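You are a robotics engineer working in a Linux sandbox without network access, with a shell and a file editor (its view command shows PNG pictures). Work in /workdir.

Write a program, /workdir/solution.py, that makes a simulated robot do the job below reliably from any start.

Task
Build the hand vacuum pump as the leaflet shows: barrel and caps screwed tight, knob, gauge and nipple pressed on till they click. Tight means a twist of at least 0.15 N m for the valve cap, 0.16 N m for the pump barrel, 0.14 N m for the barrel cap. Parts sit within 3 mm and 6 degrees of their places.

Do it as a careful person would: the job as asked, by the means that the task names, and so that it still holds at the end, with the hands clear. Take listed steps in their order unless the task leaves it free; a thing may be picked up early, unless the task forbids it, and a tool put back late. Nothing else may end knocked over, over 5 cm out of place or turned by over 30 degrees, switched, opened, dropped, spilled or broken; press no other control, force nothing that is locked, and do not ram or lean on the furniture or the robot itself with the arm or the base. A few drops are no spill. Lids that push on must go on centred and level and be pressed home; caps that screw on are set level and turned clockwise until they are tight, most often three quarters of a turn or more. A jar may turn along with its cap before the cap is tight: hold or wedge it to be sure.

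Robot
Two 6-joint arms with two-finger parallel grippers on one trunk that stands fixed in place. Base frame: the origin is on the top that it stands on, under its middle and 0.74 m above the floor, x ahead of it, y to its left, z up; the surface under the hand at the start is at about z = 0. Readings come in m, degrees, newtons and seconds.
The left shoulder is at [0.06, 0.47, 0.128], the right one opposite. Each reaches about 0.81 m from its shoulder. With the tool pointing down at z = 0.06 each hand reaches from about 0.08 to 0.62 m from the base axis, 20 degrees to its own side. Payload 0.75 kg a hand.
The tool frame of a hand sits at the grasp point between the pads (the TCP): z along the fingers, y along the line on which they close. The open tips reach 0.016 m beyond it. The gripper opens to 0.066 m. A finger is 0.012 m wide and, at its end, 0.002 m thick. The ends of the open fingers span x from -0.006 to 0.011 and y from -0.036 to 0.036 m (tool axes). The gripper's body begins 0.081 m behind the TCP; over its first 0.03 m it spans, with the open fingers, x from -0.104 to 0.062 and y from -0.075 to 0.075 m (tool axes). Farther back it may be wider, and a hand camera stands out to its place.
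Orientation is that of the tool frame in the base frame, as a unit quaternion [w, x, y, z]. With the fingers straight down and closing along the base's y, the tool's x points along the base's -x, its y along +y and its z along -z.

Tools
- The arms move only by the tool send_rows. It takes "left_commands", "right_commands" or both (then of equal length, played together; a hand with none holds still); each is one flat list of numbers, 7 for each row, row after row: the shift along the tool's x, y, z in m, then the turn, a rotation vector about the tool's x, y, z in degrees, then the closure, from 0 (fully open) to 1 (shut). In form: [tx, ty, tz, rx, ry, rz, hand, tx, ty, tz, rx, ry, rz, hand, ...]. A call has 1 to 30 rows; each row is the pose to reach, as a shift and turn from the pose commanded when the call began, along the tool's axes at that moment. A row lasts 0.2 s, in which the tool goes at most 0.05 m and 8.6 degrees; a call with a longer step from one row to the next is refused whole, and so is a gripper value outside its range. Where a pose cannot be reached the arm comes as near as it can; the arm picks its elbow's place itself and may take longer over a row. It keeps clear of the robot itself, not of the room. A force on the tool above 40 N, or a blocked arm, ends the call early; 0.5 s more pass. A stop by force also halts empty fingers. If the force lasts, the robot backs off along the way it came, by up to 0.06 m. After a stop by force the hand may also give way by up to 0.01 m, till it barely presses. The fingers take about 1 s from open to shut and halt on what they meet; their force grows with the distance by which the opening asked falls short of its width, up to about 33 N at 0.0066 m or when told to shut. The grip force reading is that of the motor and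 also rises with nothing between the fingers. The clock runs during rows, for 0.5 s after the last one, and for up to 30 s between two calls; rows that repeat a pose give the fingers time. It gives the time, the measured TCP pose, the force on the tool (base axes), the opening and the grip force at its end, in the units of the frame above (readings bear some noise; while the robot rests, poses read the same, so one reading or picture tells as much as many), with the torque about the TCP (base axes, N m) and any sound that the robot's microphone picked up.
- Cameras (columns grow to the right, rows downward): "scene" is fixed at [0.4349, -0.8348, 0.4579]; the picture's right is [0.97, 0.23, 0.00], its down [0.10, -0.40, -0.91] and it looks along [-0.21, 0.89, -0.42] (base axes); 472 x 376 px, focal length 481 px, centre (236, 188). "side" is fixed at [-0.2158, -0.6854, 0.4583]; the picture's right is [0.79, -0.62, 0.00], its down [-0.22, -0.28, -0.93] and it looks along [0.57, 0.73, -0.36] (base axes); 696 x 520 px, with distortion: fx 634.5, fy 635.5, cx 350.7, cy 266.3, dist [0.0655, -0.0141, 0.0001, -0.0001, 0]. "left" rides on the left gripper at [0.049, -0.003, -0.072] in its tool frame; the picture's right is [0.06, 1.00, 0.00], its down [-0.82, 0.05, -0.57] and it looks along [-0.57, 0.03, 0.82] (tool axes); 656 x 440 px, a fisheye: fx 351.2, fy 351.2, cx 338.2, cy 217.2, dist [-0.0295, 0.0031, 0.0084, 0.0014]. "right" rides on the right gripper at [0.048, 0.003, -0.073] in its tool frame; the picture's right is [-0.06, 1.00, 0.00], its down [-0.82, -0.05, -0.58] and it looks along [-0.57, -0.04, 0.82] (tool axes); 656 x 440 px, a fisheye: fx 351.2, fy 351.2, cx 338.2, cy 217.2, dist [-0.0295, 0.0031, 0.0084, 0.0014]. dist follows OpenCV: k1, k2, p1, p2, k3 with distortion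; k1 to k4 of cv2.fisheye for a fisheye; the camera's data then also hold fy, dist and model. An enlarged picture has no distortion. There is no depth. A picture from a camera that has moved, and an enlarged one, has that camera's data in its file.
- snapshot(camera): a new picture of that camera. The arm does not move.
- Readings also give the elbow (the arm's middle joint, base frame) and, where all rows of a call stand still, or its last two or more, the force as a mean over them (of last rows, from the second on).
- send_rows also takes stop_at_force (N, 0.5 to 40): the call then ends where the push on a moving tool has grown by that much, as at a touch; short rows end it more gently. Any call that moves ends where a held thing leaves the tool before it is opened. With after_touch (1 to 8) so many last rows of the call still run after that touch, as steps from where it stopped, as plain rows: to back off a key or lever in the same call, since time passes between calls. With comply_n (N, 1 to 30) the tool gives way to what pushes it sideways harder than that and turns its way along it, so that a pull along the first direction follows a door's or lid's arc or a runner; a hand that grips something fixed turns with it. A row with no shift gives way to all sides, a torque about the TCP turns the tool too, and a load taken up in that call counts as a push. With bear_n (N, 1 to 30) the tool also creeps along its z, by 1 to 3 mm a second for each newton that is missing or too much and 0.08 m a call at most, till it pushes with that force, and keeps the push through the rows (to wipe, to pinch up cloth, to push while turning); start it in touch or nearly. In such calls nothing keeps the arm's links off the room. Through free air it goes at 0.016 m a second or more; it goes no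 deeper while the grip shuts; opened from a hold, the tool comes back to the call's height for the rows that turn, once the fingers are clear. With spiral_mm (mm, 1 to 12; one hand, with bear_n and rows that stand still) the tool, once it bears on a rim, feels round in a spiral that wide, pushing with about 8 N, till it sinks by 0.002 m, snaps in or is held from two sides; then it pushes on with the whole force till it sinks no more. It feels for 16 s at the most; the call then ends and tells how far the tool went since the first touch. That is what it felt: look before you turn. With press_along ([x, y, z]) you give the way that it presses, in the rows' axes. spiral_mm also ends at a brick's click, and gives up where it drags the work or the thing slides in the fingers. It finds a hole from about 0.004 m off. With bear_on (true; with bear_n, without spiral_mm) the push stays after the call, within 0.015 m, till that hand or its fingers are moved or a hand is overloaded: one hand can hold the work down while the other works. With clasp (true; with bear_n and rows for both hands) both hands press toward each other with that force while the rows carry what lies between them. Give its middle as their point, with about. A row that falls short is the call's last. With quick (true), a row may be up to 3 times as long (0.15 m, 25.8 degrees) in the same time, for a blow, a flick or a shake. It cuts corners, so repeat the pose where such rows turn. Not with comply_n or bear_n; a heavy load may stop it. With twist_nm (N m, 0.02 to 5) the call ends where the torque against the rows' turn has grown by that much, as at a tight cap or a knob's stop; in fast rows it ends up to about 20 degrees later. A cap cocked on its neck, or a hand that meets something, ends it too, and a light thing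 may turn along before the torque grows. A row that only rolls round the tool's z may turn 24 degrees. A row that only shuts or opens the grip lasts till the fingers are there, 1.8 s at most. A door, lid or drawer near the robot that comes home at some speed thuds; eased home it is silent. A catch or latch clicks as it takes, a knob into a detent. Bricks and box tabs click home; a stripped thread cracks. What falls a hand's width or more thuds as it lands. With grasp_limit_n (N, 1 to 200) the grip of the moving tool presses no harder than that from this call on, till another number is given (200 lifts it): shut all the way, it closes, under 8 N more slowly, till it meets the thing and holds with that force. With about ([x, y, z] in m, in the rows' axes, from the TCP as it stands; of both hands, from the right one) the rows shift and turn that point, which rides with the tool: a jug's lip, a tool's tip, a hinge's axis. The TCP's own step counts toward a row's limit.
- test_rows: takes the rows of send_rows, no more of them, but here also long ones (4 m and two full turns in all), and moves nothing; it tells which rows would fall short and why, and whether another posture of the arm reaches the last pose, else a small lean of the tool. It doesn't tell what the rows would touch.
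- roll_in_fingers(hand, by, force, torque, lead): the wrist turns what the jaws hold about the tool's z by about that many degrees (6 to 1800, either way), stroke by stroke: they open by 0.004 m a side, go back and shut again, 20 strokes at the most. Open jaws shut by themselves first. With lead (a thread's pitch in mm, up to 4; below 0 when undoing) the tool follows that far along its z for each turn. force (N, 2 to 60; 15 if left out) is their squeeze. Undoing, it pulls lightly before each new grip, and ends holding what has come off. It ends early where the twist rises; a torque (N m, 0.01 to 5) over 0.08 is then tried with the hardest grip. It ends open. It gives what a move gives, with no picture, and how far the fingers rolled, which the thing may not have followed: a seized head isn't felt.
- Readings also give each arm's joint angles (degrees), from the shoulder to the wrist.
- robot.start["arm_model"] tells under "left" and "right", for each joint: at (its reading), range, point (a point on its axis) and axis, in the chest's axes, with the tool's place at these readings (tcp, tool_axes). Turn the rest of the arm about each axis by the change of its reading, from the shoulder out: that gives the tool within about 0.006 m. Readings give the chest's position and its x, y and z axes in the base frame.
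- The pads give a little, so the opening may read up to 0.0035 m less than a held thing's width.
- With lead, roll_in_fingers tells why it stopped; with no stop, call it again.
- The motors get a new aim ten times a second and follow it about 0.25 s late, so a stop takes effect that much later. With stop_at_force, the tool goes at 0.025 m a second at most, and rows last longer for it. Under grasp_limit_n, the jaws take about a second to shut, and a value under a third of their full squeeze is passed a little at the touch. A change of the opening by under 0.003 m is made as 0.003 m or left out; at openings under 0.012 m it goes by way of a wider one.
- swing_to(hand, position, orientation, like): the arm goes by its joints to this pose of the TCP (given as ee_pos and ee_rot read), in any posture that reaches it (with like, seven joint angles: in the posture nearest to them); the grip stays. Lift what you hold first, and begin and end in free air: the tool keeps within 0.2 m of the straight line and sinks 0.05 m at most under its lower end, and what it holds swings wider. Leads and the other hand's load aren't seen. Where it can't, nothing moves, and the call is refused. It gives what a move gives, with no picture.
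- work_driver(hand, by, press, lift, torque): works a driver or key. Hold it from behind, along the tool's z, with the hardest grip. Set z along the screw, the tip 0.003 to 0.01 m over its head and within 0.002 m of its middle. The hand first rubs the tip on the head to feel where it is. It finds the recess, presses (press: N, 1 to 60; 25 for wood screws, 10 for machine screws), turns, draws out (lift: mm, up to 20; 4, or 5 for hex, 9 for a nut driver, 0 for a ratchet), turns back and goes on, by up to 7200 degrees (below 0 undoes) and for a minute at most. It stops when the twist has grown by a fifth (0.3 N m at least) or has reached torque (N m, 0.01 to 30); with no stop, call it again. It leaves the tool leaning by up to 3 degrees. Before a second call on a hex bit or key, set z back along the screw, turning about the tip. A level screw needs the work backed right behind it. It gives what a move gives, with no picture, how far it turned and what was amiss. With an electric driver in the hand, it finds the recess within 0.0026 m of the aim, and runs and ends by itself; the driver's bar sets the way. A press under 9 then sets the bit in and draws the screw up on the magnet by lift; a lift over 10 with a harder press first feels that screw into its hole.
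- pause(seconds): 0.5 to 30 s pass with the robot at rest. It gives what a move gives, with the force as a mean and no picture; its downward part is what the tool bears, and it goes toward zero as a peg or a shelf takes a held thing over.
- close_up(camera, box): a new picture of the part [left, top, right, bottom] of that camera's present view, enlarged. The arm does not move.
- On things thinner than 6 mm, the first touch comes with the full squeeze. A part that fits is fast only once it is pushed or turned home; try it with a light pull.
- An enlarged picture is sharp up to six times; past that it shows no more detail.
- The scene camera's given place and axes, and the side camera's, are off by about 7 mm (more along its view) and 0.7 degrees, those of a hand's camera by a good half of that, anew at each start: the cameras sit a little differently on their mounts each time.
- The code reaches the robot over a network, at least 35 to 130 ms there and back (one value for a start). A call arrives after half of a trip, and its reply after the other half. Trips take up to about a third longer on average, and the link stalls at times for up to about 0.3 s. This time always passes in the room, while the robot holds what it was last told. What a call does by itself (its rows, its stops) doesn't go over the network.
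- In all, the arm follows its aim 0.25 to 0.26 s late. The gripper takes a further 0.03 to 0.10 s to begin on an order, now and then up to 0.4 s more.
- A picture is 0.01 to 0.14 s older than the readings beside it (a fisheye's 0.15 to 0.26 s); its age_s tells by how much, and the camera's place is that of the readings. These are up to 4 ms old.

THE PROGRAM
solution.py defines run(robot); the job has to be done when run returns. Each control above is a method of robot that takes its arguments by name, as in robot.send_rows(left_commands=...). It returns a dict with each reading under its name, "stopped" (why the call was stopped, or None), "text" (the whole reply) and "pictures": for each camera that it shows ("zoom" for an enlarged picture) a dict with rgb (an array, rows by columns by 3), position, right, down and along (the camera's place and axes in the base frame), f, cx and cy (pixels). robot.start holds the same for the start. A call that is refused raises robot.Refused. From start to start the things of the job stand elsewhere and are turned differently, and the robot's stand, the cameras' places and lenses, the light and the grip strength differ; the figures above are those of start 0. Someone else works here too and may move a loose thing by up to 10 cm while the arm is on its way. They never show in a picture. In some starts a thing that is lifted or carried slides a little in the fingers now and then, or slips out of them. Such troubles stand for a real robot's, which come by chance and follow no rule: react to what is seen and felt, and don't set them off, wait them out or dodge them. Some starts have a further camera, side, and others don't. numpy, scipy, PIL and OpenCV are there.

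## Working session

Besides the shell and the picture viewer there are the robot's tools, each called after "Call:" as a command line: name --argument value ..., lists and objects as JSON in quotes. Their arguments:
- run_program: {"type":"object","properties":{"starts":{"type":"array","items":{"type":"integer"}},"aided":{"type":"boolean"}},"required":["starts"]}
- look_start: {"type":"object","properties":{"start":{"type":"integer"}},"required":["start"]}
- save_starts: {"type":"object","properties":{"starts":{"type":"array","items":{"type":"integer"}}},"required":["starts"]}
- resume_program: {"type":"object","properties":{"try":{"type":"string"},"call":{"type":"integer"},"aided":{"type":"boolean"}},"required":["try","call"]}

Start 0 reads:
time_s: 0.0
left_ee_pos: [0.3724, 0.1883, 0.2154]
left_ee_rot: [-0.008, 0.003, 1.0, 0.007]
left_force: [0.9, -0.5, -0.9]
left_torque: [-0.01, 0.01, 0.02]
left_gripper_width: 0.066
left_grasp_force: 0.0
left_joint angles: [42.0, 12.9, 0.0, 75.6, 0.1, 92.8, 41.6]
left_elbow: [0.153, 0.3859, 0.407]
right_ee_pos: [0.2704, -0.0994, 0.2772]
right_ee_rot: [-0.006, -0.004, 1.0, -0.009]
right_force: [0.3, 0.3, 0.7]
right_torque: [0.04, 0.05, 0.02]
right_gripper_width: 0.066
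right_grasp_force: 0.0
right_joint angles: [60.4, 16.1, 0.0, 58.9, 0.1, 106.2, 60.0]
right_elbow: [0.129, -0.348, 0.4001]
chest position: [0.0, 0.0001, 0.128]
chest axes: [[1.0, 0.0, 0.0], [0.0, 1.0, 0.0], [0.0, 0.0, 1.0]]
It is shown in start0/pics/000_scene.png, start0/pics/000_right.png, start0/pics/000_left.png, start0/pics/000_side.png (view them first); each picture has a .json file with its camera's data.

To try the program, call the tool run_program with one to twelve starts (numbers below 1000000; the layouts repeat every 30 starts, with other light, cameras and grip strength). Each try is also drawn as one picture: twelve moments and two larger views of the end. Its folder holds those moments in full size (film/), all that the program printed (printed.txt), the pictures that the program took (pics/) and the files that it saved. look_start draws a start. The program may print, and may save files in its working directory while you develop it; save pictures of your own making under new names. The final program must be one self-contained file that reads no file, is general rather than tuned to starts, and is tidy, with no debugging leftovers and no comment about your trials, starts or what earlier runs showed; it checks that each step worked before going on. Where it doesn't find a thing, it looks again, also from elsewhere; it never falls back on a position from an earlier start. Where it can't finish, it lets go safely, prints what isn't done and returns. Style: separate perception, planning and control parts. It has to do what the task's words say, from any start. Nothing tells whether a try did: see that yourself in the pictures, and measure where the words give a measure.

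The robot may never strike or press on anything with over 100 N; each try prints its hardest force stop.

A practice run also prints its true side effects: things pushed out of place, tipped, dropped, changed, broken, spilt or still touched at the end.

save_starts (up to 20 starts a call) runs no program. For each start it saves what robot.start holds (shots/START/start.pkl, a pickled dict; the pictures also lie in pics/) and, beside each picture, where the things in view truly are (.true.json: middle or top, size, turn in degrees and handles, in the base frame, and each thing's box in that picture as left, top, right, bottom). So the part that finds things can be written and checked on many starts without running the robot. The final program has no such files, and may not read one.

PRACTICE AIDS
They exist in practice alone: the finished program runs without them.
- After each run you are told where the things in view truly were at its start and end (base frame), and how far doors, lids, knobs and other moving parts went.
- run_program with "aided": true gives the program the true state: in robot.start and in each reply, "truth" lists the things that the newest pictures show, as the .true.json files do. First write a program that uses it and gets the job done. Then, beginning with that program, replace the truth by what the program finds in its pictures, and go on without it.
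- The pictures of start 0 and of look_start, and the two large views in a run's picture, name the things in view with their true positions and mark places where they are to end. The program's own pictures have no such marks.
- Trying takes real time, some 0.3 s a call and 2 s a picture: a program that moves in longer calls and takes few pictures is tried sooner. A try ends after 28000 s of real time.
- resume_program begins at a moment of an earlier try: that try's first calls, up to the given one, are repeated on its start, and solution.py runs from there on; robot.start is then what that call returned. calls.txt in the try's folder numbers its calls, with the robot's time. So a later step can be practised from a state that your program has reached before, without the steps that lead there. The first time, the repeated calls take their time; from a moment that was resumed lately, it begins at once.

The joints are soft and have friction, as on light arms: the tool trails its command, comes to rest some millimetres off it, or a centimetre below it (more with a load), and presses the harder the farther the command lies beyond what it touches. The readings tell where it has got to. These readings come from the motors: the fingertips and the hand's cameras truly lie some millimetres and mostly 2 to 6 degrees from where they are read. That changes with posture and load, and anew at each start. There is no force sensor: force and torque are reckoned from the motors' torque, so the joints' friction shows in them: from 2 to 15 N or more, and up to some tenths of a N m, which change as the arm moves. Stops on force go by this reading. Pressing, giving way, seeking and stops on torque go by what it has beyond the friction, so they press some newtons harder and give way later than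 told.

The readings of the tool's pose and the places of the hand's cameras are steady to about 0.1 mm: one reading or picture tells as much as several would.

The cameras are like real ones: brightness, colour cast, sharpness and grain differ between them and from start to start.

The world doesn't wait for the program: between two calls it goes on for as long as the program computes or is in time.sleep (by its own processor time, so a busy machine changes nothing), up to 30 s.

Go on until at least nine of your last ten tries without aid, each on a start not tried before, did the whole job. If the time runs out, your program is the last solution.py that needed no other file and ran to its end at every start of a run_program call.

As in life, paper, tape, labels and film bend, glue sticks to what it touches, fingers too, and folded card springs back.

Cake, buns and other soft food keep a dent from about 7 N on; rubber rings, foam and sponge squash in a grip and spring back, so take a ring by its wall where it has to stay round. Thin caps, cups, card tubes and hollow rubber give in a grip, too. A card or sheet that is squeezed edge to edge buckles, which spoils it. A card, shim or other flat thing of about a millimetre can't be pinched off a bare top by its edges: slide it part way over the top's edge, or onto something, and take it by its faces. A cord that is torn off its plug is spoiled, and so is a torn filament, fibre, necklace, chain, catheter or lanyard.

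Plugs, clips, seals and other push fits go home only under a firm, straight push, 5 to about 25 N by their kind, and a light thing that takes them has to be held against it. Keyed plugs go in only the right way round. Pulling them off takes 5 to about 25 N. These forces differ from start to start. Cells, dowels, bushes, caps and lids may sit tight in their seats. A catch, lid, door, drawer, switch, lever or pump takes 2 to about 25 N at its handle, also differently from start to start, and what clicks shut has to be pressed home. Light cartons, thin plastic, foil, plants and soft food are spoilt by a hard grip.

```bash
cd /workdir; ls -laR . | head -50; cat start0/pics/*.json; nproc; free -g; python3 -V; pip list 2>/dev/null
```

```text
.:
total 16
drwxr-xr-x  4 agent agent 4096 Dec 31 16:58 .
drwxr-xr-x 22 root  root  4096 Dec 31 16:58 ..
drwxr-xr-x  2 agent agent 4096 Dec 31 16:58 pics
drwxr-xr-x  3 agent agent 4096 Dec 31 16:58 start0

./pics:
total 8
drwxr-xr-x 2 agent agent 4096 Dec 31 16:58 .
drwxr-xr-x 4 agent agent 4096 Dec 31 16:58 ..

./start0:
total 12
drwxr-xr-x 3 agent agent 4096 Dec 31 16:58 .
drwxr-xr-x 4 agent agent 4096 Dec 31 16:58 ..
drwxr-xr-x 2 agent agent 4096 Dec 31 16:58 pics

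./start0/pics:
total 1688
drwxr-xr-x 2 agent agent   4096 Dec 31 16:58 .
drwxr-xr-x 3 agent agent   4096 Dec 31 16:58 ..
-rw-r--r-- 1 agent agent    274 Jan  1  1970 000_left.json
-rw-r--r-- 1 agent agent 435355 Jan  1  1970 000_left.png
-rw-r--r-- 1 agent agent    277 Jan  1  1970 000_right.json
-rw-r--r-- 1 agent agent 453323 Jan  1  1970 000_right.png
-rw-r--r-- 1 agent agent    198 Jan  1  1970 000_scene.json
-rw-r--r-- 1 agent agent 271924 Jan  1  1970 000_scene.png
-rw-r--r-- 1 agent agent    279 Jan  1  1970 000_side.json
-rw-r--r-- 1 agent agent 534470 Jan  1  1970 000_side.png
{"position": [0.3245, 0.1848, 0.2887], "right": [-0.0547, 0.9984, 0.0144], "down": [0.8257, 0.0371, 0.5629], "along": [0.5615, 0.0426, -0.8264], "f": 351.2, "cx": 338.2, "cy": 217.2, "fy": 351.2, "dist": [-0.0295, 0.0031, 0.0084, 0.0014], "model": "fisheye", "age_s": 0.208}{"position": [0.2232, -0.0949, 0.3505], "right": [0.0517, 0.9985, -0.0184], "down": [0.8232, -0.0322, 0.5668], "along": [0.5654, -0.0445, -0.8236], "f": 351.2, "cx": 338.2, "cy": 217.2, "fy": 351.2, "dist": [-0.0295, 0.0031, 0.0084, 0.0014], "model": "fisheye", "age_s": 0.193}{"position": [0.4349, -0.8348, 0.4579], "right": [0.9734, 0.2292, 0.0], "down": [0.0952, -0.4044, -0.9096], "along": [-0.2085, 0.8854, -0.4155], "f": 480.9, "cx": 236.0, "cy": 188.0, "age_s": 0.093}{"position": [-0.2158, -0.6854, 0.4583], "right": [0.7879, -0.6158, 0.0], "down": [-0.2221, -0.2842, -0.9327], "along": [0.5743, 0.7348, -0.3607], "f": 634.5, "cx": 350.7, "cy": 266.3, "fy": 635.5, "dist": [0.0655, -0.0141, 0.0001, -0.0001, 0], "model": "radial", "age_s": 0.082}2
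               total        used        free      shared  buff/cache   available
Mem:               3           0           3           0           0           3
Swap:              0           0           0
Python 3.13.15
```

View /workdir/start0/pics/000_scene.png

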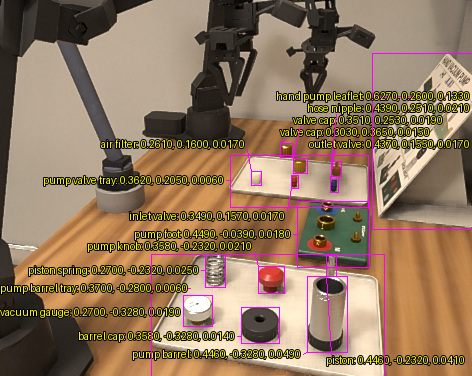

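View /workdir/start0/pics/000_side.png

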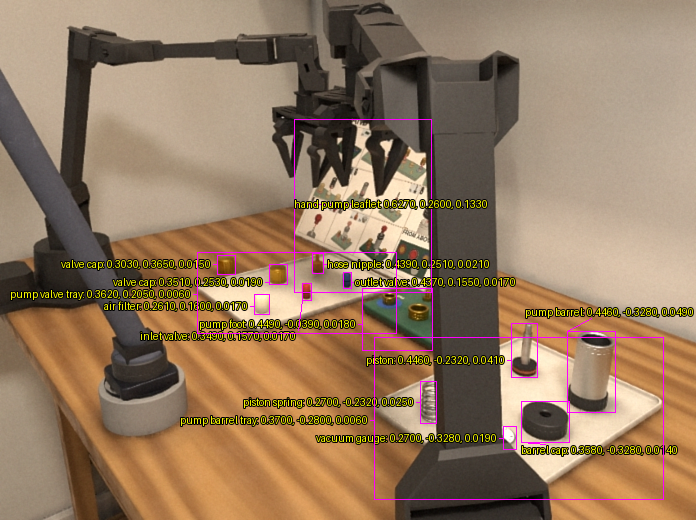

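View /workdir/start0/pics/000_left.png

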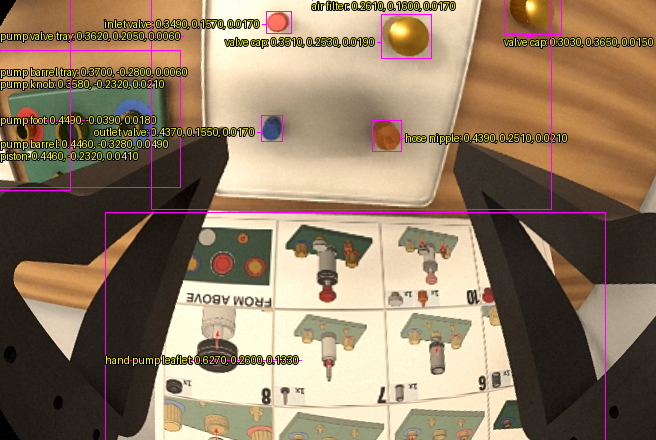

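View /workdir/start0/pics/000_right.png

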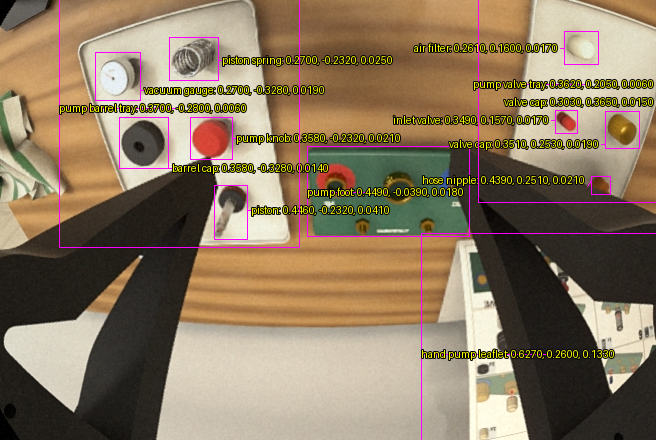

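Call:
save_starts --starts '[0,1,2,3,4,5,6,7,8,9,10,11,12,13,14,15,16,17,18,19]'

```text
shots/0: start.pkl, pics/000_scene.true.json, pics/000_right.true.json, pics/000_left.true.json, pics/000_side.true.json
shots/1: start.pkl, pics/000_scene.true.json, pics/000_right.true.json, pics/000_left.true.json, pics/000_side.true.json
shots/2: start.pkl, pics/000_scene.true.json, pics/000_right.true.json, pics/000_left.true.json, pics/000_side.true.json
shots/3: start.pkl, pics/000_scene.true.json, pics/000_right.true.json, pics/000_left.true.json, pics/000_side.true.json
shots/4: start.pkl, pics/000_scene.true.json, pics/000_right.true.json, pics/000_left.true.json, pics/000_side.true.json
shots/5: start.pkl, pics/000_scene.true.json, pics/000_right.true.json, pics/000_left.true.json, pics/000_side.true.json
shots/6: start.pkl, pics/000_scene.true.json, pics/000_right.true.json, pics/000_left.true.json, pics/000_side.true.json
shots/7: start.pkl, pics/000_scene.true.json, pics/000_right.true.json, pics/000_left.true.json, pics/000_side.true.json
shots/8: start.pkl, pics/000_scene.true.json, pics/000_right.true.json, pics/000_left.true.json, pics/000_side.true.json
shots/9: start.pkl, pics/000_scene.true.json, pics/000_right.true.json, pics/000_left.true.json, pics/000_side.true.json
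shots/10: start.pkl, pics/000_scene.true.json, pics/000_right.true.json, pics/000_left.true.json, pics/000_side.true.json
shots/11: start.pkl, pics/000_scene.true.json, pics/000_right.true.json, pics/000_left.true.json, pics/000_side.true.json
shots/12: start.pkl, pics/000_scene.true.json, pics/000_right.true.json, pics/000_left.true.json, pics/000_side.true.json
shots/13: start.pkl, pics/000_scene.true.json, pics/000_right.true.json, pics/000_left.true.json, pics/000_side.true.json
shots/14: start.pkl, pics/000_scene.true.json, pics/000_right.true.json, pics/000_left.true.json, pics/000_side.true.json
shots/15: start.pkl, pics/000_scene.true.json, pics/000_right.true.json, pics/000_left.true.json, pics/000_side.true.json
shots/16: start.pkl, pics/000_scene.true.json, pics/000_right.true.json, pics/000_left.true.json, pics/000_side.true.json
shots/17: start.pkl, pics/000_scene.true.json, pics/000_right.true.json, pics/000_left.true.json, pics/000_side.true.json
shots/18: start.pkl, pics/000_scene.true.json, pics/000_right.true.json, pics/000_left.true.json, pics/000_side.true.json
shots/19: start.pkl, pics/000_scene.true.json, pics/000_right.true.json, pics/000_left.true.json, pics/000_side.true.json
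```

```bash
cd /workdir; ls -R . | head -60; python3 -c "
import numpy, scipy, cv2, PIL; print(numpy.__version__, scipy.__version__, cv2.__version__, PIL.__version__)"; python3 -c "import torch" ; python3 -c "import sklearn"; python3 -c "import matplotlib"; which gcc g++ cc
```

```text
.:
pics
shots
start0

./pics:

./shots:
0
1
10
11
12
13
14
15
16
17
18
19
2
3
4
5
6
7
8
9

./shots/0:
pics
start.pkl

./shots/0/pics:
000_left.json
000_left.png
000_left.true.json
000_right.json
000_right.png
000_right.true.json
000_scene.json
000_scene.png
000_scene.true.json
000_side.json
000_side.png
000_side.true.json

./shots/1:
pics
start.pkl

./shots/1/pics:
000_left.json
000_left.png
000_left.true.json
000_right.json
000_right.png
000_right.true.json
000_scene.json
000_scene.png
2.3.5 1.16.1 4.12.0 12.3.0Traceback (most recent call last):
  File "<string>", line 1, in <module>
    import torch
ModuleNotFoundError: No module named 'torch'
Traceback (most recent call last):
  File "<string>", line 1, in <module>
    import sklearn
ModuleNotFoundError: No module named 'sklearn'
Traceback (most recent call last):
  File "<string>", line 1, in <module>
    import matplotlib
ModuleNotFoundError: No module named 'matplotlib'
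which: no gcc in (/usr/local/sbin:/usr/local/bin:/usr/sbin:/usr/bin:/sbin:/bin)
which: no g++ in (/usr/local/sbin:/usr/local/bin:/usr/sbin:/usr/bin:/sbin:/bin)
which: no cc in (/usr/local/sbin:/usr/local/bin:/usr/sbin:/usr/bin:/sbin:/bin)
```

Call:
save_starts --starts '[20,21,22,23,24,25,26,27,28,29]'

```text
shots/20: start.pkl, pics/000_scene.true.json, pics/000_right.true.json, pics/000_left.true.json, pics/000_side.true.json
shots/21: start.pkl, pics/000_scene.true.json, pics/000_right.true.json, pics/000_left.true.json, pics/000_side.true.json
shots/22: start.pkl, pics/000_scene.true.json, pics/000_right.true.json, pics/000_left.true.json, pics/000_side.true.json
shots/23: start.pkl, pics/000_scene.true.json, pics/000_right.true.json, pics/000_left.true.json, pics/000_side.true.json
shots/24: start.pkl, pics/000_scene.true.json, pics/000_right.true.json, pics/000_left.true.json, pics/000_side.true.json
shots/25: start.pkl, pics/000_scene.true.json, pics/000_right.true.json, pics/000_left.true.json, pics/000_side.true.json
shots/26: start.pkl, pics/000_scene.true.json, pics/000_right.true.json, pics/000_left.true.json, pics/000_side.true.json
shots/27: start.pkl, pics/000_scene.true.json, pics/000_right.true.json, pics/000_left.true.json, pics/000_side.true.json
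shots/28: start.pkl, pics/000_scene.true.json, pics/000_right.true.json, pics/000_left.true.json, pics/000_side.true.json
shots/29: start.pkl, pics/000_scene.true.json, pics/000_right.true.json, pics/000_left.true.json, pics/000_side.true.json
```

```bash
cd /workdir; cat shots/0/pics/000_scene.true.json; echo; python3 -c "
import pickle
d=pickle.load(open('shots/0/start.pkl','rb'))
for k,v in d.items():
    if k=='pictures':
        for c,p in v.items(): print(c,{a:(b.shape if a=='rgb' else b) for a,b in p.items()})
    else: print(k,v)
"
```

```text
{"time_s": 0.0, "things": [{"name": "pump foot", "centre": [0.449, -0.039, 0.018], "size": [0.196, 0.118, 0.036], "yaw": 88.0, "tilt": 0, "foot_top_z": [0.0, 0.036], "box": [297, 201, 369, 267]}, {"name": "air filter", "centre": [0.261, 0.16, 0.017], "size": [0.024, 0.024, 0.026], "yaw": -91.0, "tilt": 0, "foot_top_z": [0.004, 0.03], "box": [251, 171, 261, 185]}, {"name": "inlet valve", "centre": [0.349, 0.157, 0.017], "size": [0.015, 0.015, 0.026], "yaw": -91.0, "tilt": 0, "foot_top_z": [0.004, 0.03], "box": [291, 175, 298, 188]}, {"name": "outlet valve", "centre": [0.437, 0.155, 0.017], "size": [0.015, 0.015, 0.026], "yaw": -91.0, "tilt": 0, "foot_top_z": [0.004, 0.03], "box": [330, 179, 338, 192]}, {"name": "piston spring", "centre": [0.27, -0.232, 0.025], "size": [0.031, 0.031, 0.042], "yaw": -90.0, "tilt": 0, "foot_top_z": [0.004, 0.046], "box": [205, 254, 225, 287]}, {"name": "piston", "centre": [0.446, -0.232, 0.041], "size": [0.033, 0.033, 0.073], "yaw": -90.0, "tilt": 0, "foot_top_z": [0.004, 0.077], "box": [326, 255, 336, 276]}, {"name": "valve cap", "centre": [0.303, 0.365, 0.015], "size": [0.032, 0.032, 0.029], "yaw": 157.0, "tilt": 0, "foot_top_z": [0.0, 0.029], "box": [280, 143, 292, 157]}, {"name": "valve cap",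 "centre": [0.351, 0.253, 0.019], "size": [0.032, 0.032, 0.029], "yaw": -91.0, "tilt": 0, "foot_top_z": [0.004, 0.033], "box": [293, 158, 307, 173]}, {"name": "pump barrel", "centre": [0.446, -0.328, 0.049], "size": [0.047, 0.047, 0.09], "yaw": -90.0, "tilt": 0, "foot_top_z": [0.004, 0.094], "box": [307, 276, 347, 352]}, {"name": "barrel cap", "centre": [0.358, -0.328, 0.014], "size": [0.052, 0.052, 0.02], "yaw": -90.0, "tilt": 0, "foot_top_z": [0.004, 0.024], "box": [241, 307, 279, 343]}, {"name": "pump knob", "centre": [0.358, -0.232, 0.021], "size": [0.04, 0.04, 0.034], "yaw": -90.0, "tilt": 0, "foot_top_z": [0.004, 0.038], "box": [258, 266, 284, 293]}, {"name": "vacuum gauge", "centre": [0.27, -0.328, 0.019], "size": [0.04, 0.04, 0.029], "yaw": -90.0, "tilt": 0, "foot_top_z": [0.004, 0.033], "box": [183, 295, 212, 326]}, {"name": "hose nipple", "centre": [0.439, 0.251, 0.021], "size": [0.022, 0.022, 0.035], "yaw": -91.0, "tilt": 0, "foot_top_z": [0.004, 0.039], "box": [331, 161, 341, 176]}, {"name": "pump valve tray", "centre": [0.362, 0.205, 0.006], "size": [0.22, 0.3, 0.011], "yaw": -91.0, "tilt": 0, "foot_top_z": [0.0, 0.011], "box": [230, 155, 368, 207]}, {"name": "hand pump leaflet", "centre": [0.627, 0.26, 0.133], "size": [0.42, 0.193, 0.265], "yaw": -90.0, "tilt": 0, "foot_top_z": [0.0, 0.265], "box": [372, 53, 472, 229]}, {"name": "pump barrel tray", "centre": [0.37, -0.28, 0.006], "size": [0.22, 0.3, 0.011], "yaw": -90.0, "tilt": 0, "foot_top_z": [0.0, 0.011], "box": [151, 254, 384, 376]}]}
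stopped None
text time_s: 0.0
left_ee_pos: [0.3724, 0.1883, 0.2154]
left_ee_rot: [-0.008, 0.003, 1.0, 0.007]
left_force: [0.9, -0.5, -0.9]
left_torque: [-0.01, 0.01, 0.02]
left_gripper_width: 0.066
left_grasp_force: 0.0
left_joint angles: [42.0, 12.9, 0.0, 75.6, 0.1, 92.8, 41.6]
left_elbow: [0.153, 0.3859, 0.407]
right_ee_pos: [0.2704, -0.0994, 0.2772]
right_ee_rot: [-0.006, -0.004, 1.0, -0.009]
right_force: [0.3, 0.3, 0.7]
right_torque: [0.04, 0.05, 0.02]
right_gripper_width: 0.066
right_grasp_force: 0.0
right_joint angles: [60.4, 16.1, 0.0, 58.9, 0.1, 106.2, 60.0]
right_elbow: [0.129, -0.348, 0.4001]
chest position: [0.0, 0.0001, 0.128]
chest axes: [[1.0, 0.0, 0.0], [0.0, 1.0, 0.0], [0.0, 0.0, 1.0]]
time_s 0.0
left_ee_pos [0.3724, 0.1883, 0.2154]
left_ee_rot [-0.008, 0.003, 1.0, 0.007]
left_force [0.9, -0.5, -0.9]
left_torque [-0.01, 0.01, 0.02]
left_gripper_width 0.066
left_grasp_force 0.0
left_joint angles [42.0, 12.9, 0.0, 75.6, 0.1, 92.8, 41.6]
left_elbow [0.153, 0.3859, 0.407]
right_ee_pos [0.2704, -0.0994, 0.2772]
right_ee_rot [-0.006, -0.004, 1.0, -0.009]
right_force [0.3, 0.3, 0.7]
right_torque [0.04, 0.05, 0.02]
right_gripper_width 0.066
right_grasp_force 0.0
right_joint angles [60.4, 16.1, 0.0, 58.9, 0.1, 106.2, 60.0]
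right_elbow [0.129, -0.348, 0.4001]
chest position [0.0, 0.0001, 0.128]
chest axes [[1.0, 0.0, 0.0], [0.0, 1.0, 0.0], [0.0, 0.0, 1.0]]
scene {'position': array([ 0.4349, -0.8348,  0.4579]), 'right': array([0.9734, 0.2292, 0.    ]), 'down': array([ 0.0952, -0.4044, -0.9096]), 'along': array([-0.2085,  0.8854, -0.4155]), 'f': 480.9, 'cx': 236.0, 'cy': 188.0, 'age_s': 0.093, 'rgb': (376, 472, 3)}
right {'position': array([ 0.2232, -0.0949,  0.3505]), 'right': array([ 0.0517,  0.9985, -0.0184]), 'down': array([ 0.8232, -0.0322,  0.5668]), 'along': array([ 0.5654, -0.0445, -0.8236]), 'f': 351.2, 'cx': 338.2, 'cy': 217.2, 'fy': 351.2, 'dist': array([-0.0295,  0.0031,  0.0084,  0.0014]), 'model': 'fisheye', 'age_s': 0.193, 'rgb': (440, 656, 3)}
left {'position': array([0.3245, 0.1848, 0.2887]), 'right': array([-0.0547,  0.9984,  0.0144]), 'down': array([0.8257, 0.0371, 0.5629]), 'along': array([ 0.5615,  0.0426, -0.8264]), 'f': 351.2, 'cx': 338.2, 'cy': 217.2, 'fy': 351.2, 'dist': array([-0.0295,  0.0031,  0.0084,  0.0014]), 'model': 'fisheye', 'age_s': 0.208, 'rgb': (440, 656, 3)}
side {'position': array([-0.2158, -0.6854,  0.4583]), 'right': array([ 0.7879, -0.6158,  0.    ]), 'down': array([-0.2221, -0.2842, -0.9327]), 'along': array([ 0.5743,  0.7348, -0.3607]), 'f': 634.5, 'cx': 350.7, 'cy': 266.3, 'fy': 635.5, 'dist': array([ 0.0655, -0.0141,  0.0001, -0.0001,  0.    ]), 'model': 'radial', 'age_s': 0.082, 'rgb': (520, 696, 3)}
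arm_model {'left': {'at': [42.01, 12.89, 0.0, 75.57, 0.06, 92.77, 41.61], 'range': [[-175.0, 175.0], [-104.0, 70.0], [0.0, 0.0], [2.0, 178.0], [-175.0, 175.0], [-105.0, 126.0], [-175.0, 175.0]], 'point': [[0.06, 0.47, -0.048], [0.06, 0.47, 0.0], [0.06, 0.47, 0.0], [0.1529, 0.3863, 0.2792], [0.3014, 0.2525, 0.2846], [0.3757, 0.1856, 0.2872], [0.3739, 0.1871, 0.1825]], 'axis': [[0.0, 0.0, -1.0], [0.6693, 0.743, 0.0], [0.0, 0.0, 0.0], [0.6693, 0.743, 0.0], [-0.7427, 0.669, -0.0268], [0.6693, 0.743, -0.0011], [0.0168, -0.0136, 0.9998]], 'slides': [False, False, False, False, False, False, False], 'tcp': [0.3724, 0.1884, 0.0875], 'tool_axes': [[-0.9999, 0.0061, 0.0161], [0.0063, 0.9999, 0.0135], [-0.016, 0.0136, -0.9998]]}, 'right': {'at': [60.4, 16.14, 0.0, 58.93, 0.1, 106.18, 60.01], 'range': [[-175.0, 175.0], [-104.0, 70.0], [0.0, 0.0], [2.0, 178.0], [-175.0, 175.0], [-105.0, 126.0], [-175.0, 175.0]], 'point': [[0.06, -0.47, -0.048], [0.06, -0.47, 0.0], [0.06, -0.47, 0.0], [0.1294, -0.3478, 0.2717], [0.2249, -0.1797, 0.3232], [0.2726, -0.0957, 0.349], [0.2713, -0.0976, 0.2443]], 'axis': [[0.0, 0.0, 1.0], [-0.8695, 0.4939, 0.0], [0.0, 0.0, 0.0], [-0.8695, 0.4939, 0.0], [0.4772, 0.8402, 0.2577], [-0.8698, 0.4935, 0.0017], [-0.0123, -0.0181, -0.9998]], 'slides': [False, False, False, False, False, False, False], 'tcp': [0.2702, -0.0993, 0.1493], 'tool_axes': [[-0.9999, -0.0064, 0.0116], [-0.0066, 0.9998, -0.018], [-0.0115, -0.0181, -0.9998]]}}
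```

```bash
cd /workdir; mkdir -p dev/img; cat > dev/montage.py <<'E'
import pickle, numpy as np, cv2, sys
def load(i): return pickle.load(open(f'/workdir/shots/{i}/start.pkl','rb'))
for cam in ['scene','left','right','side']:
  for part in range(2):
    ims=[]
    for i in range(part*15,part*15+15):
        d=load(i)
        im=d['pictures'][cam]['rgb'] if cam in d['pictures'] else np.zeros((10,10,3),np.uint8)
        im=cv2.resize(im,(480,int(480*0.72)),interpolation=cv2.INTER_AREA).copy()
        cv2.putText(im,str(i),(5,25),0,0.9,(0,255,255),2)
        ims.append(im)
    ims.append(ims[0]*0)
    m=np.vstack([np.hstack(ims[r*4:r*4+4]) for r in range(4)])
    cv2.imwrite(f'dev/img/m_{cam}{part}.png',m[:,:,::-1])
for i in range(30):
    d=load(i)
    print(i,[(c,p['rgb'].shape[:2],np.round(p['position'],2).tolist(),p['f']) for c,p in d['pictures'].items() if c in('scene','side')], d['left_ee_pos'],d['right_ee_pos'], d['pictures']['left']['rgb'].shape, d['pictures']['left']['f'], d['arm_model']['left']['point'][1])
E
python3 dev/montage.py
```

```text
0 [('scene', (376, 472), [0.43, -0.83, 0.46], 480.9), ('side', (520, 696), [-0.22, -0.69, 0.46], 634.5)] [0.3724, 0.1883, 0.2154] [0.2704, -0.0994, 0.2772] (440, 656, 3) 351.2 [0.06, 0.47, 0.0]
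1 [('scene', (376, 472), [-0.08, -0.0, 0.66], 229.1), ('side', (520, 696), [0.29, -0.25, 1.44], 664.0)] [0.3765, 0.1809, 0.2156] [0.3311, -0.1179, 0.2147] (440, 656, 3) 351.2 [0.06, 0.47, 0.0]
2 [('scene', (376, 472), [0.13, -1.28, 0.58], 516.5), ('side', (520, 696), [0.07, -0.14, 1.09], 566.7)] [0.3205, 0.1471, 0.2151] [0.3192, -0.1507, 0.2703] (440, 656, 3) 351.2 [0.06, 0.47, 0.0]
3 [('scene', (376, 472), [0.13, -0.96, 0.52], 516.5), ('side', (520, 696), [-0.02, -0.01, 1.18], 614.9)] [0.3084, 0.2838, 0.3231] [0.3946, -0.4706, 0.2017] (440, 656, 3) 351.2 [0.06, 0.47, 0.0]
4 [('scene', (376, 472), [0.47, -0.84, 0.42], 502.0), ('side', (520, 696), [-0.03, 0.08, 1.11], 588.2)] [0.2946, 0.1965, 0.2841] [0.3444, -0.0724, 0.2362] (440, 656, 3) 351.2 [0.06, 0.47, 0.0]
5 [('scene', (376, 472), [0.61, -1.04, 0.56], 516.5), ('side', (520, 696), [0.05, 0.08, 1.07], 698.0)] [0.4236, 0.404, 0.2429] [0.2867, -0.013, 0.2133] (440, 656, 3) 351.2 [0.06, 0.47, 0.0]
6 [('scene', (376, 472), [0.16, -0.84, 0.44], 516.5), ('side', (520, 696), [-0.01, 0.1, 1.05], 573.5)] [0.2798, 0.2175, 0.2931] [0.2874, -0.0094, 0.214] (440, 656, 3) 351.2 [0.06, 0.47, 0.0]
7 [('scene', (376, 472), [0.02, -0.89, 0.42], 499.2), ('side', (520, 696), [0.33, -0.52, 1.36], 691.5)] [0.3047, 0.1791, 0.2582] [0.3286, -0.1283, 0.2653] (440, 656, 3) 351.2 [0.06, 0.47, 0.0]
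8 [('scene', (376, 472), [0.24, -1.22, 0.47], 516.5), ('side', (520, 696), [-0.21, -0.17, 1.37], 698.0)] [0.2879, 0.206, 0.2941] [0.3467, -0.0535, 0.2138] (440, 656, 3) 351.2 [0.06, 0.47, 0.0]
9 [('scene', (376, 472), [0.43, -0.84, 0.45], 495.5), ('side', (520, 696), [-0.19, 0.02, 1.41], 698.0)] [0.3249, 0.1406, 0.2597] [0.2798, -0.0634, 0.2555] (440, 656, 3) 351.2 [0.06, 0.47, 0.0]
10 [('scene', (376, 472), [0.58, -0.72, 0.46], 471.5), ('side', (520, 696), [0.01, -0.01, 1.03], 552.8)] [0.3076, 0.2847, 0.3287] [0.3492, -0.0364, 0.2132] (440, 656, 3) 351.2 [0.06, 0.47, 0.0]
11 [('scene', (376, 472), [0.38, -0.72, 0.53], 468.1), ('side', (520, 696), [0.1, 0.19, 1.08], 580.5)] [0.352, 0.4645, 0.2376] [0.2875, 0.0056, 0.214] (440, 656, 3) 351.2 [0.06, 0.47, 0.0]
12 [('scene', (376, 472), [0.38, -0.84, 0.51], 477.2), ('side', (520, 696), [-0.15, 0.04, 1.4], 698.0)] [0.3462, 0.2341, 0.2163] [0.2795, -0.0663, 0.2688] (440, 656, 3) 351.2 [0.06, 0.47, 0.0]
13 [('scene', (376, 472), [0.56, -0.75, 0.55], 464.8), ('side', (520, 696), [-1.08, -1.33, 1.22], 698.0)] [0.3706, 0.192, 0.2156] [0.3353, -0.1056, 0.2149] (440, 656, 3) 351.2 [0.06, 0.47, 0.0]
14 [('scene', (376, 472), [0.18, -0.93, 0.5], 516.5), ('side', (520, 696), [-0.28, 0.66, 1.26], 698.0)] [0.2939, 0.3576, 0.263] [0.3947, -0.4709, 0.2022] (440, 656, 3) 351.2 [0.06, 0.47, 0.0]
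15 [('scene', (376, 472), [0.42, -0.89, 0.56], 487.9), ('side', (520, 696), [-1.15, -2.23, 1.27], 698.0)] [0.3191, 0.1514, 0.215] [0.3281, -0.1272, 0.2149] (440, 656, 3) 351.2 [0.06, 0.47, 0.0]
16 [('scene', (376, 472), [0.58, -0.69, 0.48], 473.0), ('side', (520, 696), [0.05, 0.09, 1.07], 660.1)] [0.3356, 0.3196, 0.306] [0.2874, -0.0002, 0.213] (440, 656, 3) 351.2 [0.06, 0.47, 0.0]
17 [('scene', (376, 472), [-0.09, -0.0, 0.64], 193.8), ('side', (520, 696), [0.33, 0.05, 1.11], 587.5)] [0.3366, 0.2488, 0.2456] [0.3444, -0.0701, 0.2138] (440, 656, 3) 351.2 [0.06, 0.47, 0.0]
18 [('scene', (376, 472), [0.14, -0.92, 0.42], 516.5), ('side', (520, 696), [0.05, -0.15, 1.09], 613.8)] [0.3039, 0.1817, 0.2756] [0.3346, -0.1082, 0.239] (440, 656, 3) 351.2 [0.06, 0.47, 0.0]
19 [('scene', (376, 472), [0.17, -1.02, 0.33], 516.5), ('side', (520, 696), [-0.09, -0.19, 1.09], 698.0)] [0.332, 0.1195, 0.2154] [0.3173, -0.1528, 0.2157] (440, 656, 3) 351.2 [0.06, 0.47, 0.0]
20 [('scene', (376, 472), [0.14, -1.25, 0.43], 516.5), ('side', (520, 696), [-0.19, 0.25, 1.42], 698.0)] [0.3476, 0.2331, 0.2442] [0.3438, -0.0695, 0.2137] (440, 656, 3) 351.2 [0.06, 0.47, 0.0]
21 [('scene', (376, 472), [0.43, -0.92, 0.51], 495.5), ('side', (520, 696), [-0.0, -0.29, 1.04], 636.9)] [0.3252, 0.1364, 0.2152] [0.3189, -0.1522, 0.2519] (440, 656, 3) 351.2 [0.06, 0.47, 0.0]
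22 [('scene', (376, 472), [0.13, -0.93, 0.51], 494.9), ('side', (520, 696), [0.07, -0.3, 1.06], 557.3)] [0.3239, 0.1406, 0.2148] [0.3048, -0.1784, 0.2747] (440, 656, 3) 351.2 [0.06, 0.47, 0.0]
23 [('scene', (376, 472), [0.42, -1.19, 0.52], 516.5), ('side', (520, 696), [-0.02, 0.11, 1.09], 591.5)] [0.3296, 0.2571, 0.2162] [0.342, -0.0812, 0.2143] (440, 656, 3) 351.2 [0.06, 0.47, 0.0]
24 [('scene', (376, 472), [0.4, -0.87, 0.36], 516.5), ('side', (520, 696), [0.01, -0.07, 1.08], 657.2)] [0.2972, 0.1927, 0.2974] [0.33, -0.1222, 0.2422] (440, 656, 3) 351.2 [0.06, 0.47, 0.0]
25 [('scene', (376, 472), [0.36, -0.81, 0.41], 493.6), ('side', (520, 696), [-0.31, -0.62, 0.41], 615.8)] [0.2716, 0.2281, 0.3316] [0.2865, -0.0159, 0.2133] (440, 656, 3) 351.2 [0.06, 0.47, 0.0]
26 [('scene', (376, 472), [0.43, -1.21, 0.64], 516.5), ('side', (520, 696), [-0.16, 0.05, 1.07], 607.3)] [0.3712, 0.1919, 0.2153] [0.3173, -0.1531, 0.2156] (440, 656, 3) 351.2 [0.06, 0.47, 0.0]
27 [('scene', (376, 472), [0.45, -0.8, 0.57], 466.3), ('side', (520, 696), [-0.17, 0.06, 1.08], 634.3)] [0.3681, 0.1983, 0.2159] [0.3461, -0.0607, 0.2139] (440, 656, 3) 351.2 [0.06, 0.47, 0.0]
28 [('scene', (376, 472), [0.23, -0.94, 0.4], 516.5), ('side', (520, 696), [-0.06, 0.19, 1.08], 521.3)] [0.3722, 0.1893, 0.2152] [0.3266, -0.132, 0.2153] (440, 656, 3) 351.2 [0.06, 0.47, 0.0]
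29 [('scene', (376, 472), [0.57, -0.77, 0.52], 502.7), ('side', (520, 696), [-0.19, 0.04, 1.41], 698.0)] [0.302, 0.1853, 0.2719] [0.3457, -0.0627, 0.2139] (440, 656, 3) 351.2 [0.06, 0.47, 0.0]
```

View /workdir/dev/img/m_scene0.png

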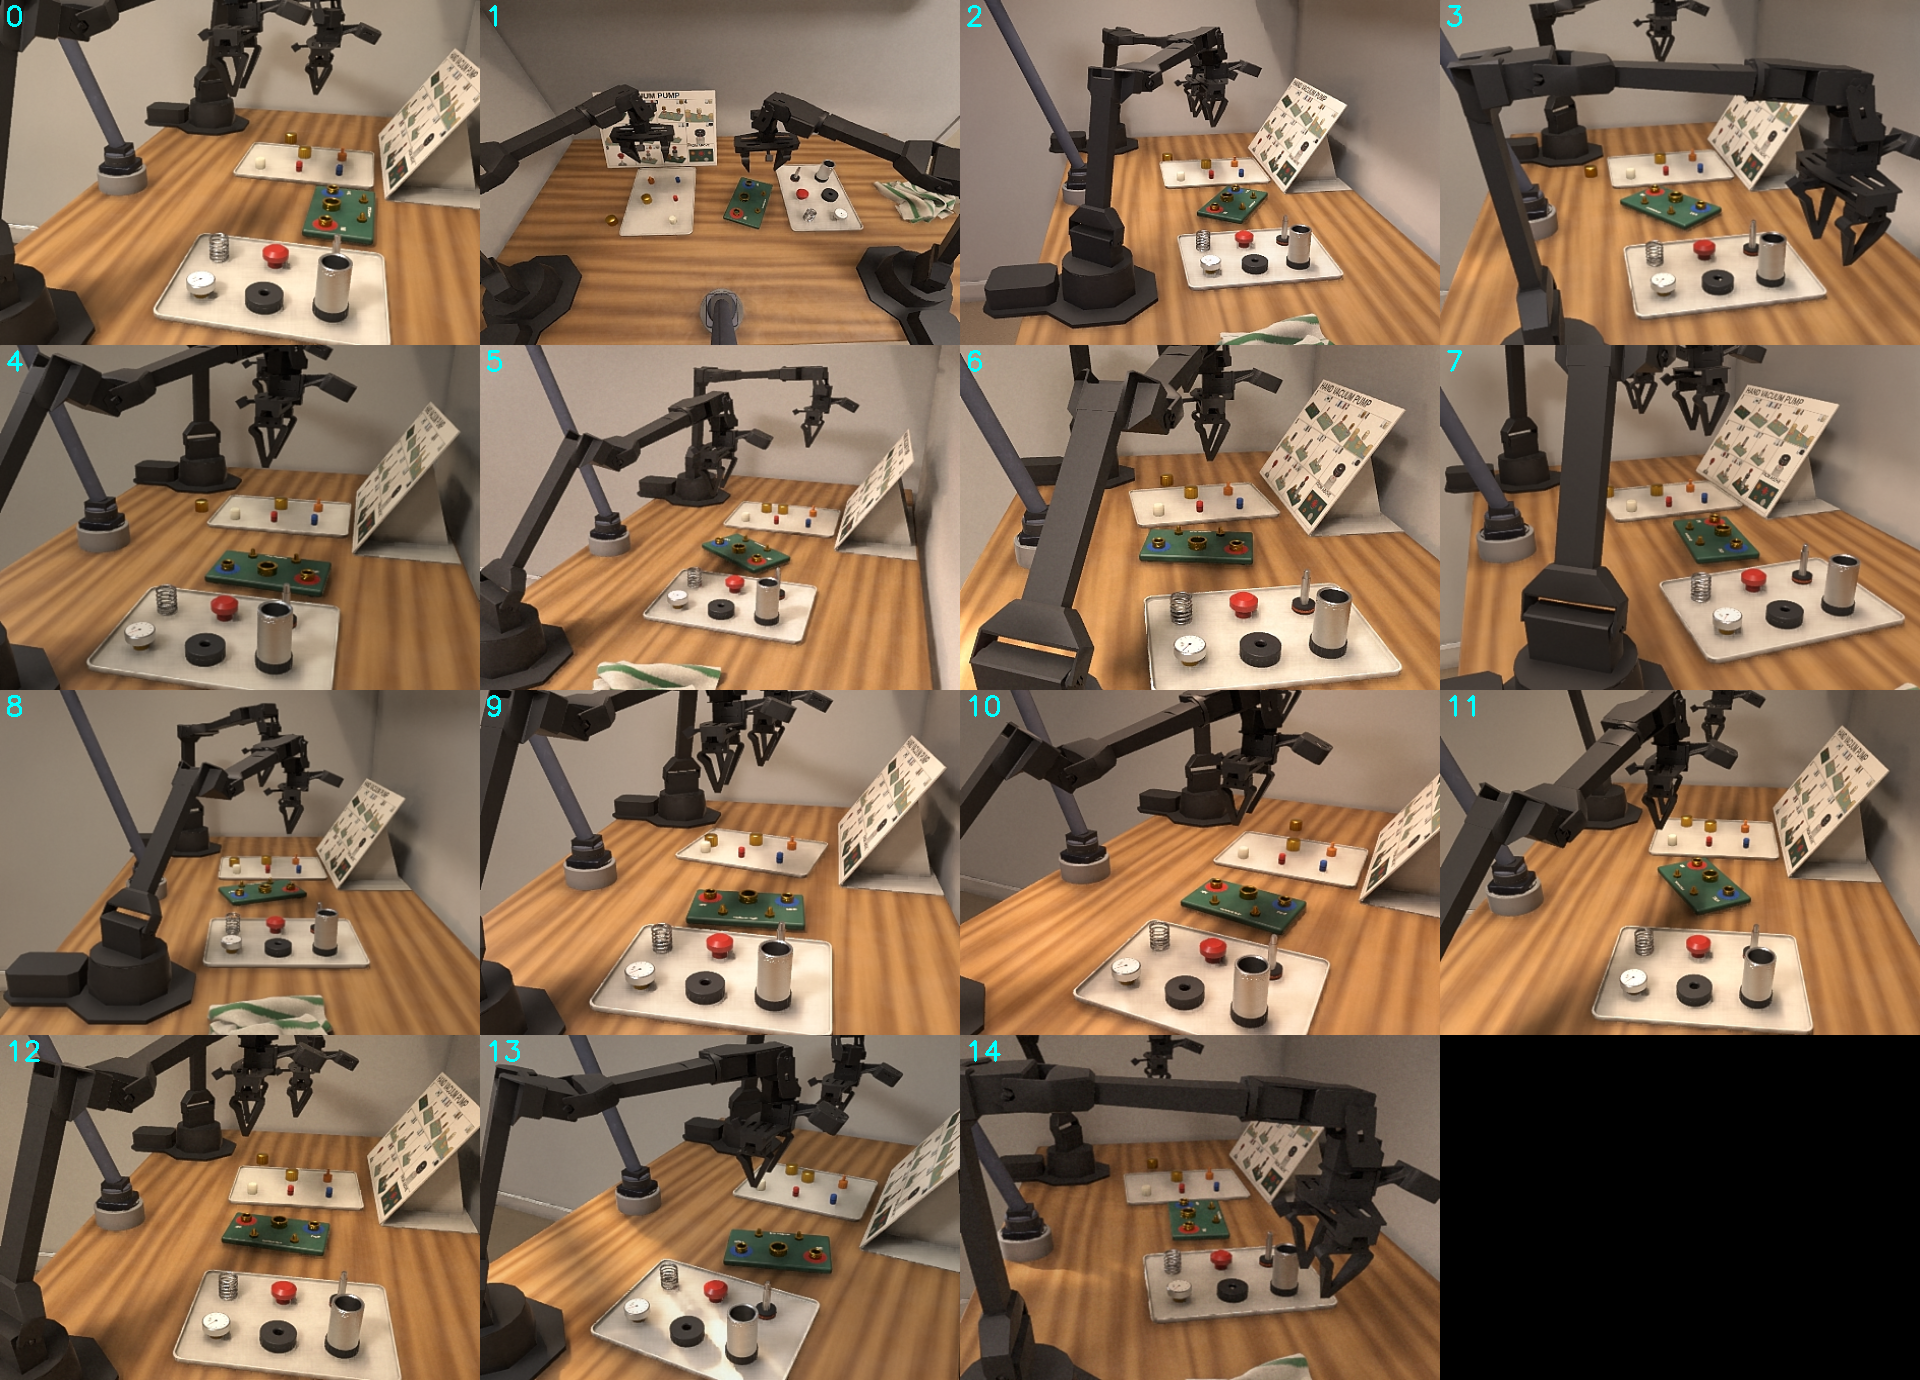

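```bash
cd /workdir; cat > dev/truth.py <<'E'
import json,glob,numpy as np
def things(i):
    out={}
    for f in glob.glob(f'/workdir/shots/{i}/pics/*.true.json'):
        for t in json.load(open(f))['things']:
            out[(t['name'],tuple(t['centre']))]=t
    return list(out.values())
if __name__=='__main__':
    import collections
    D=collections.defaultdict(list)
    for i in range(30):
        T=things(i)
        for t in T: D[t['name']].append(t['centre']+[t['yaw'],t['tilt']]+t['size'])
        print(i,[(t['name'][-8:],t['centre'][:2],t['yaw']) for t in sorted(T,key=lambda t:t['name']) if t['name'] in('pump foot','valve cap','hand pump leaflet')])
    for k,v in D.items():
        v=np.array(v); print(k,len(v),v.min(0),v.max(0))
E
python3 dev/truth.py
```

```text
0 [(' leaflet', [0.627, 0.26], -90.0), ('ump foot', [0.449, -0.039], 88.0), ('alve cap', [0.303, 0.365], 157.0), ('alve cap', [0.351, 0.253], -91.0)]
1 [(' leaflet', [0.627, 0.21], -90.0), ('ump foot', [0.343, -0.104], -22.0), ('alve cap', [0.275, 0.332], -14.0), ('alve cap', [0.358, 0.238], -90.0)]
2 [(' leaflet', [0.627, 0.16], -90.0), ('ump foot', [0.381, -0.114], 56.0), ('alve cap', [0.248, 0.278], 17.0), ('alve cap', [0.358, 0.188], -90.0)]Traceback (most recent call last):
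  File "/workdir/dev/truth.py", line 13, in <module>
    for t in T: D[t['name']].append(t['centre']+[t['yaw'],t['tilt']]+t['size'])
                                                 ~^^^^^^^
KeyError: 'yaw'
```

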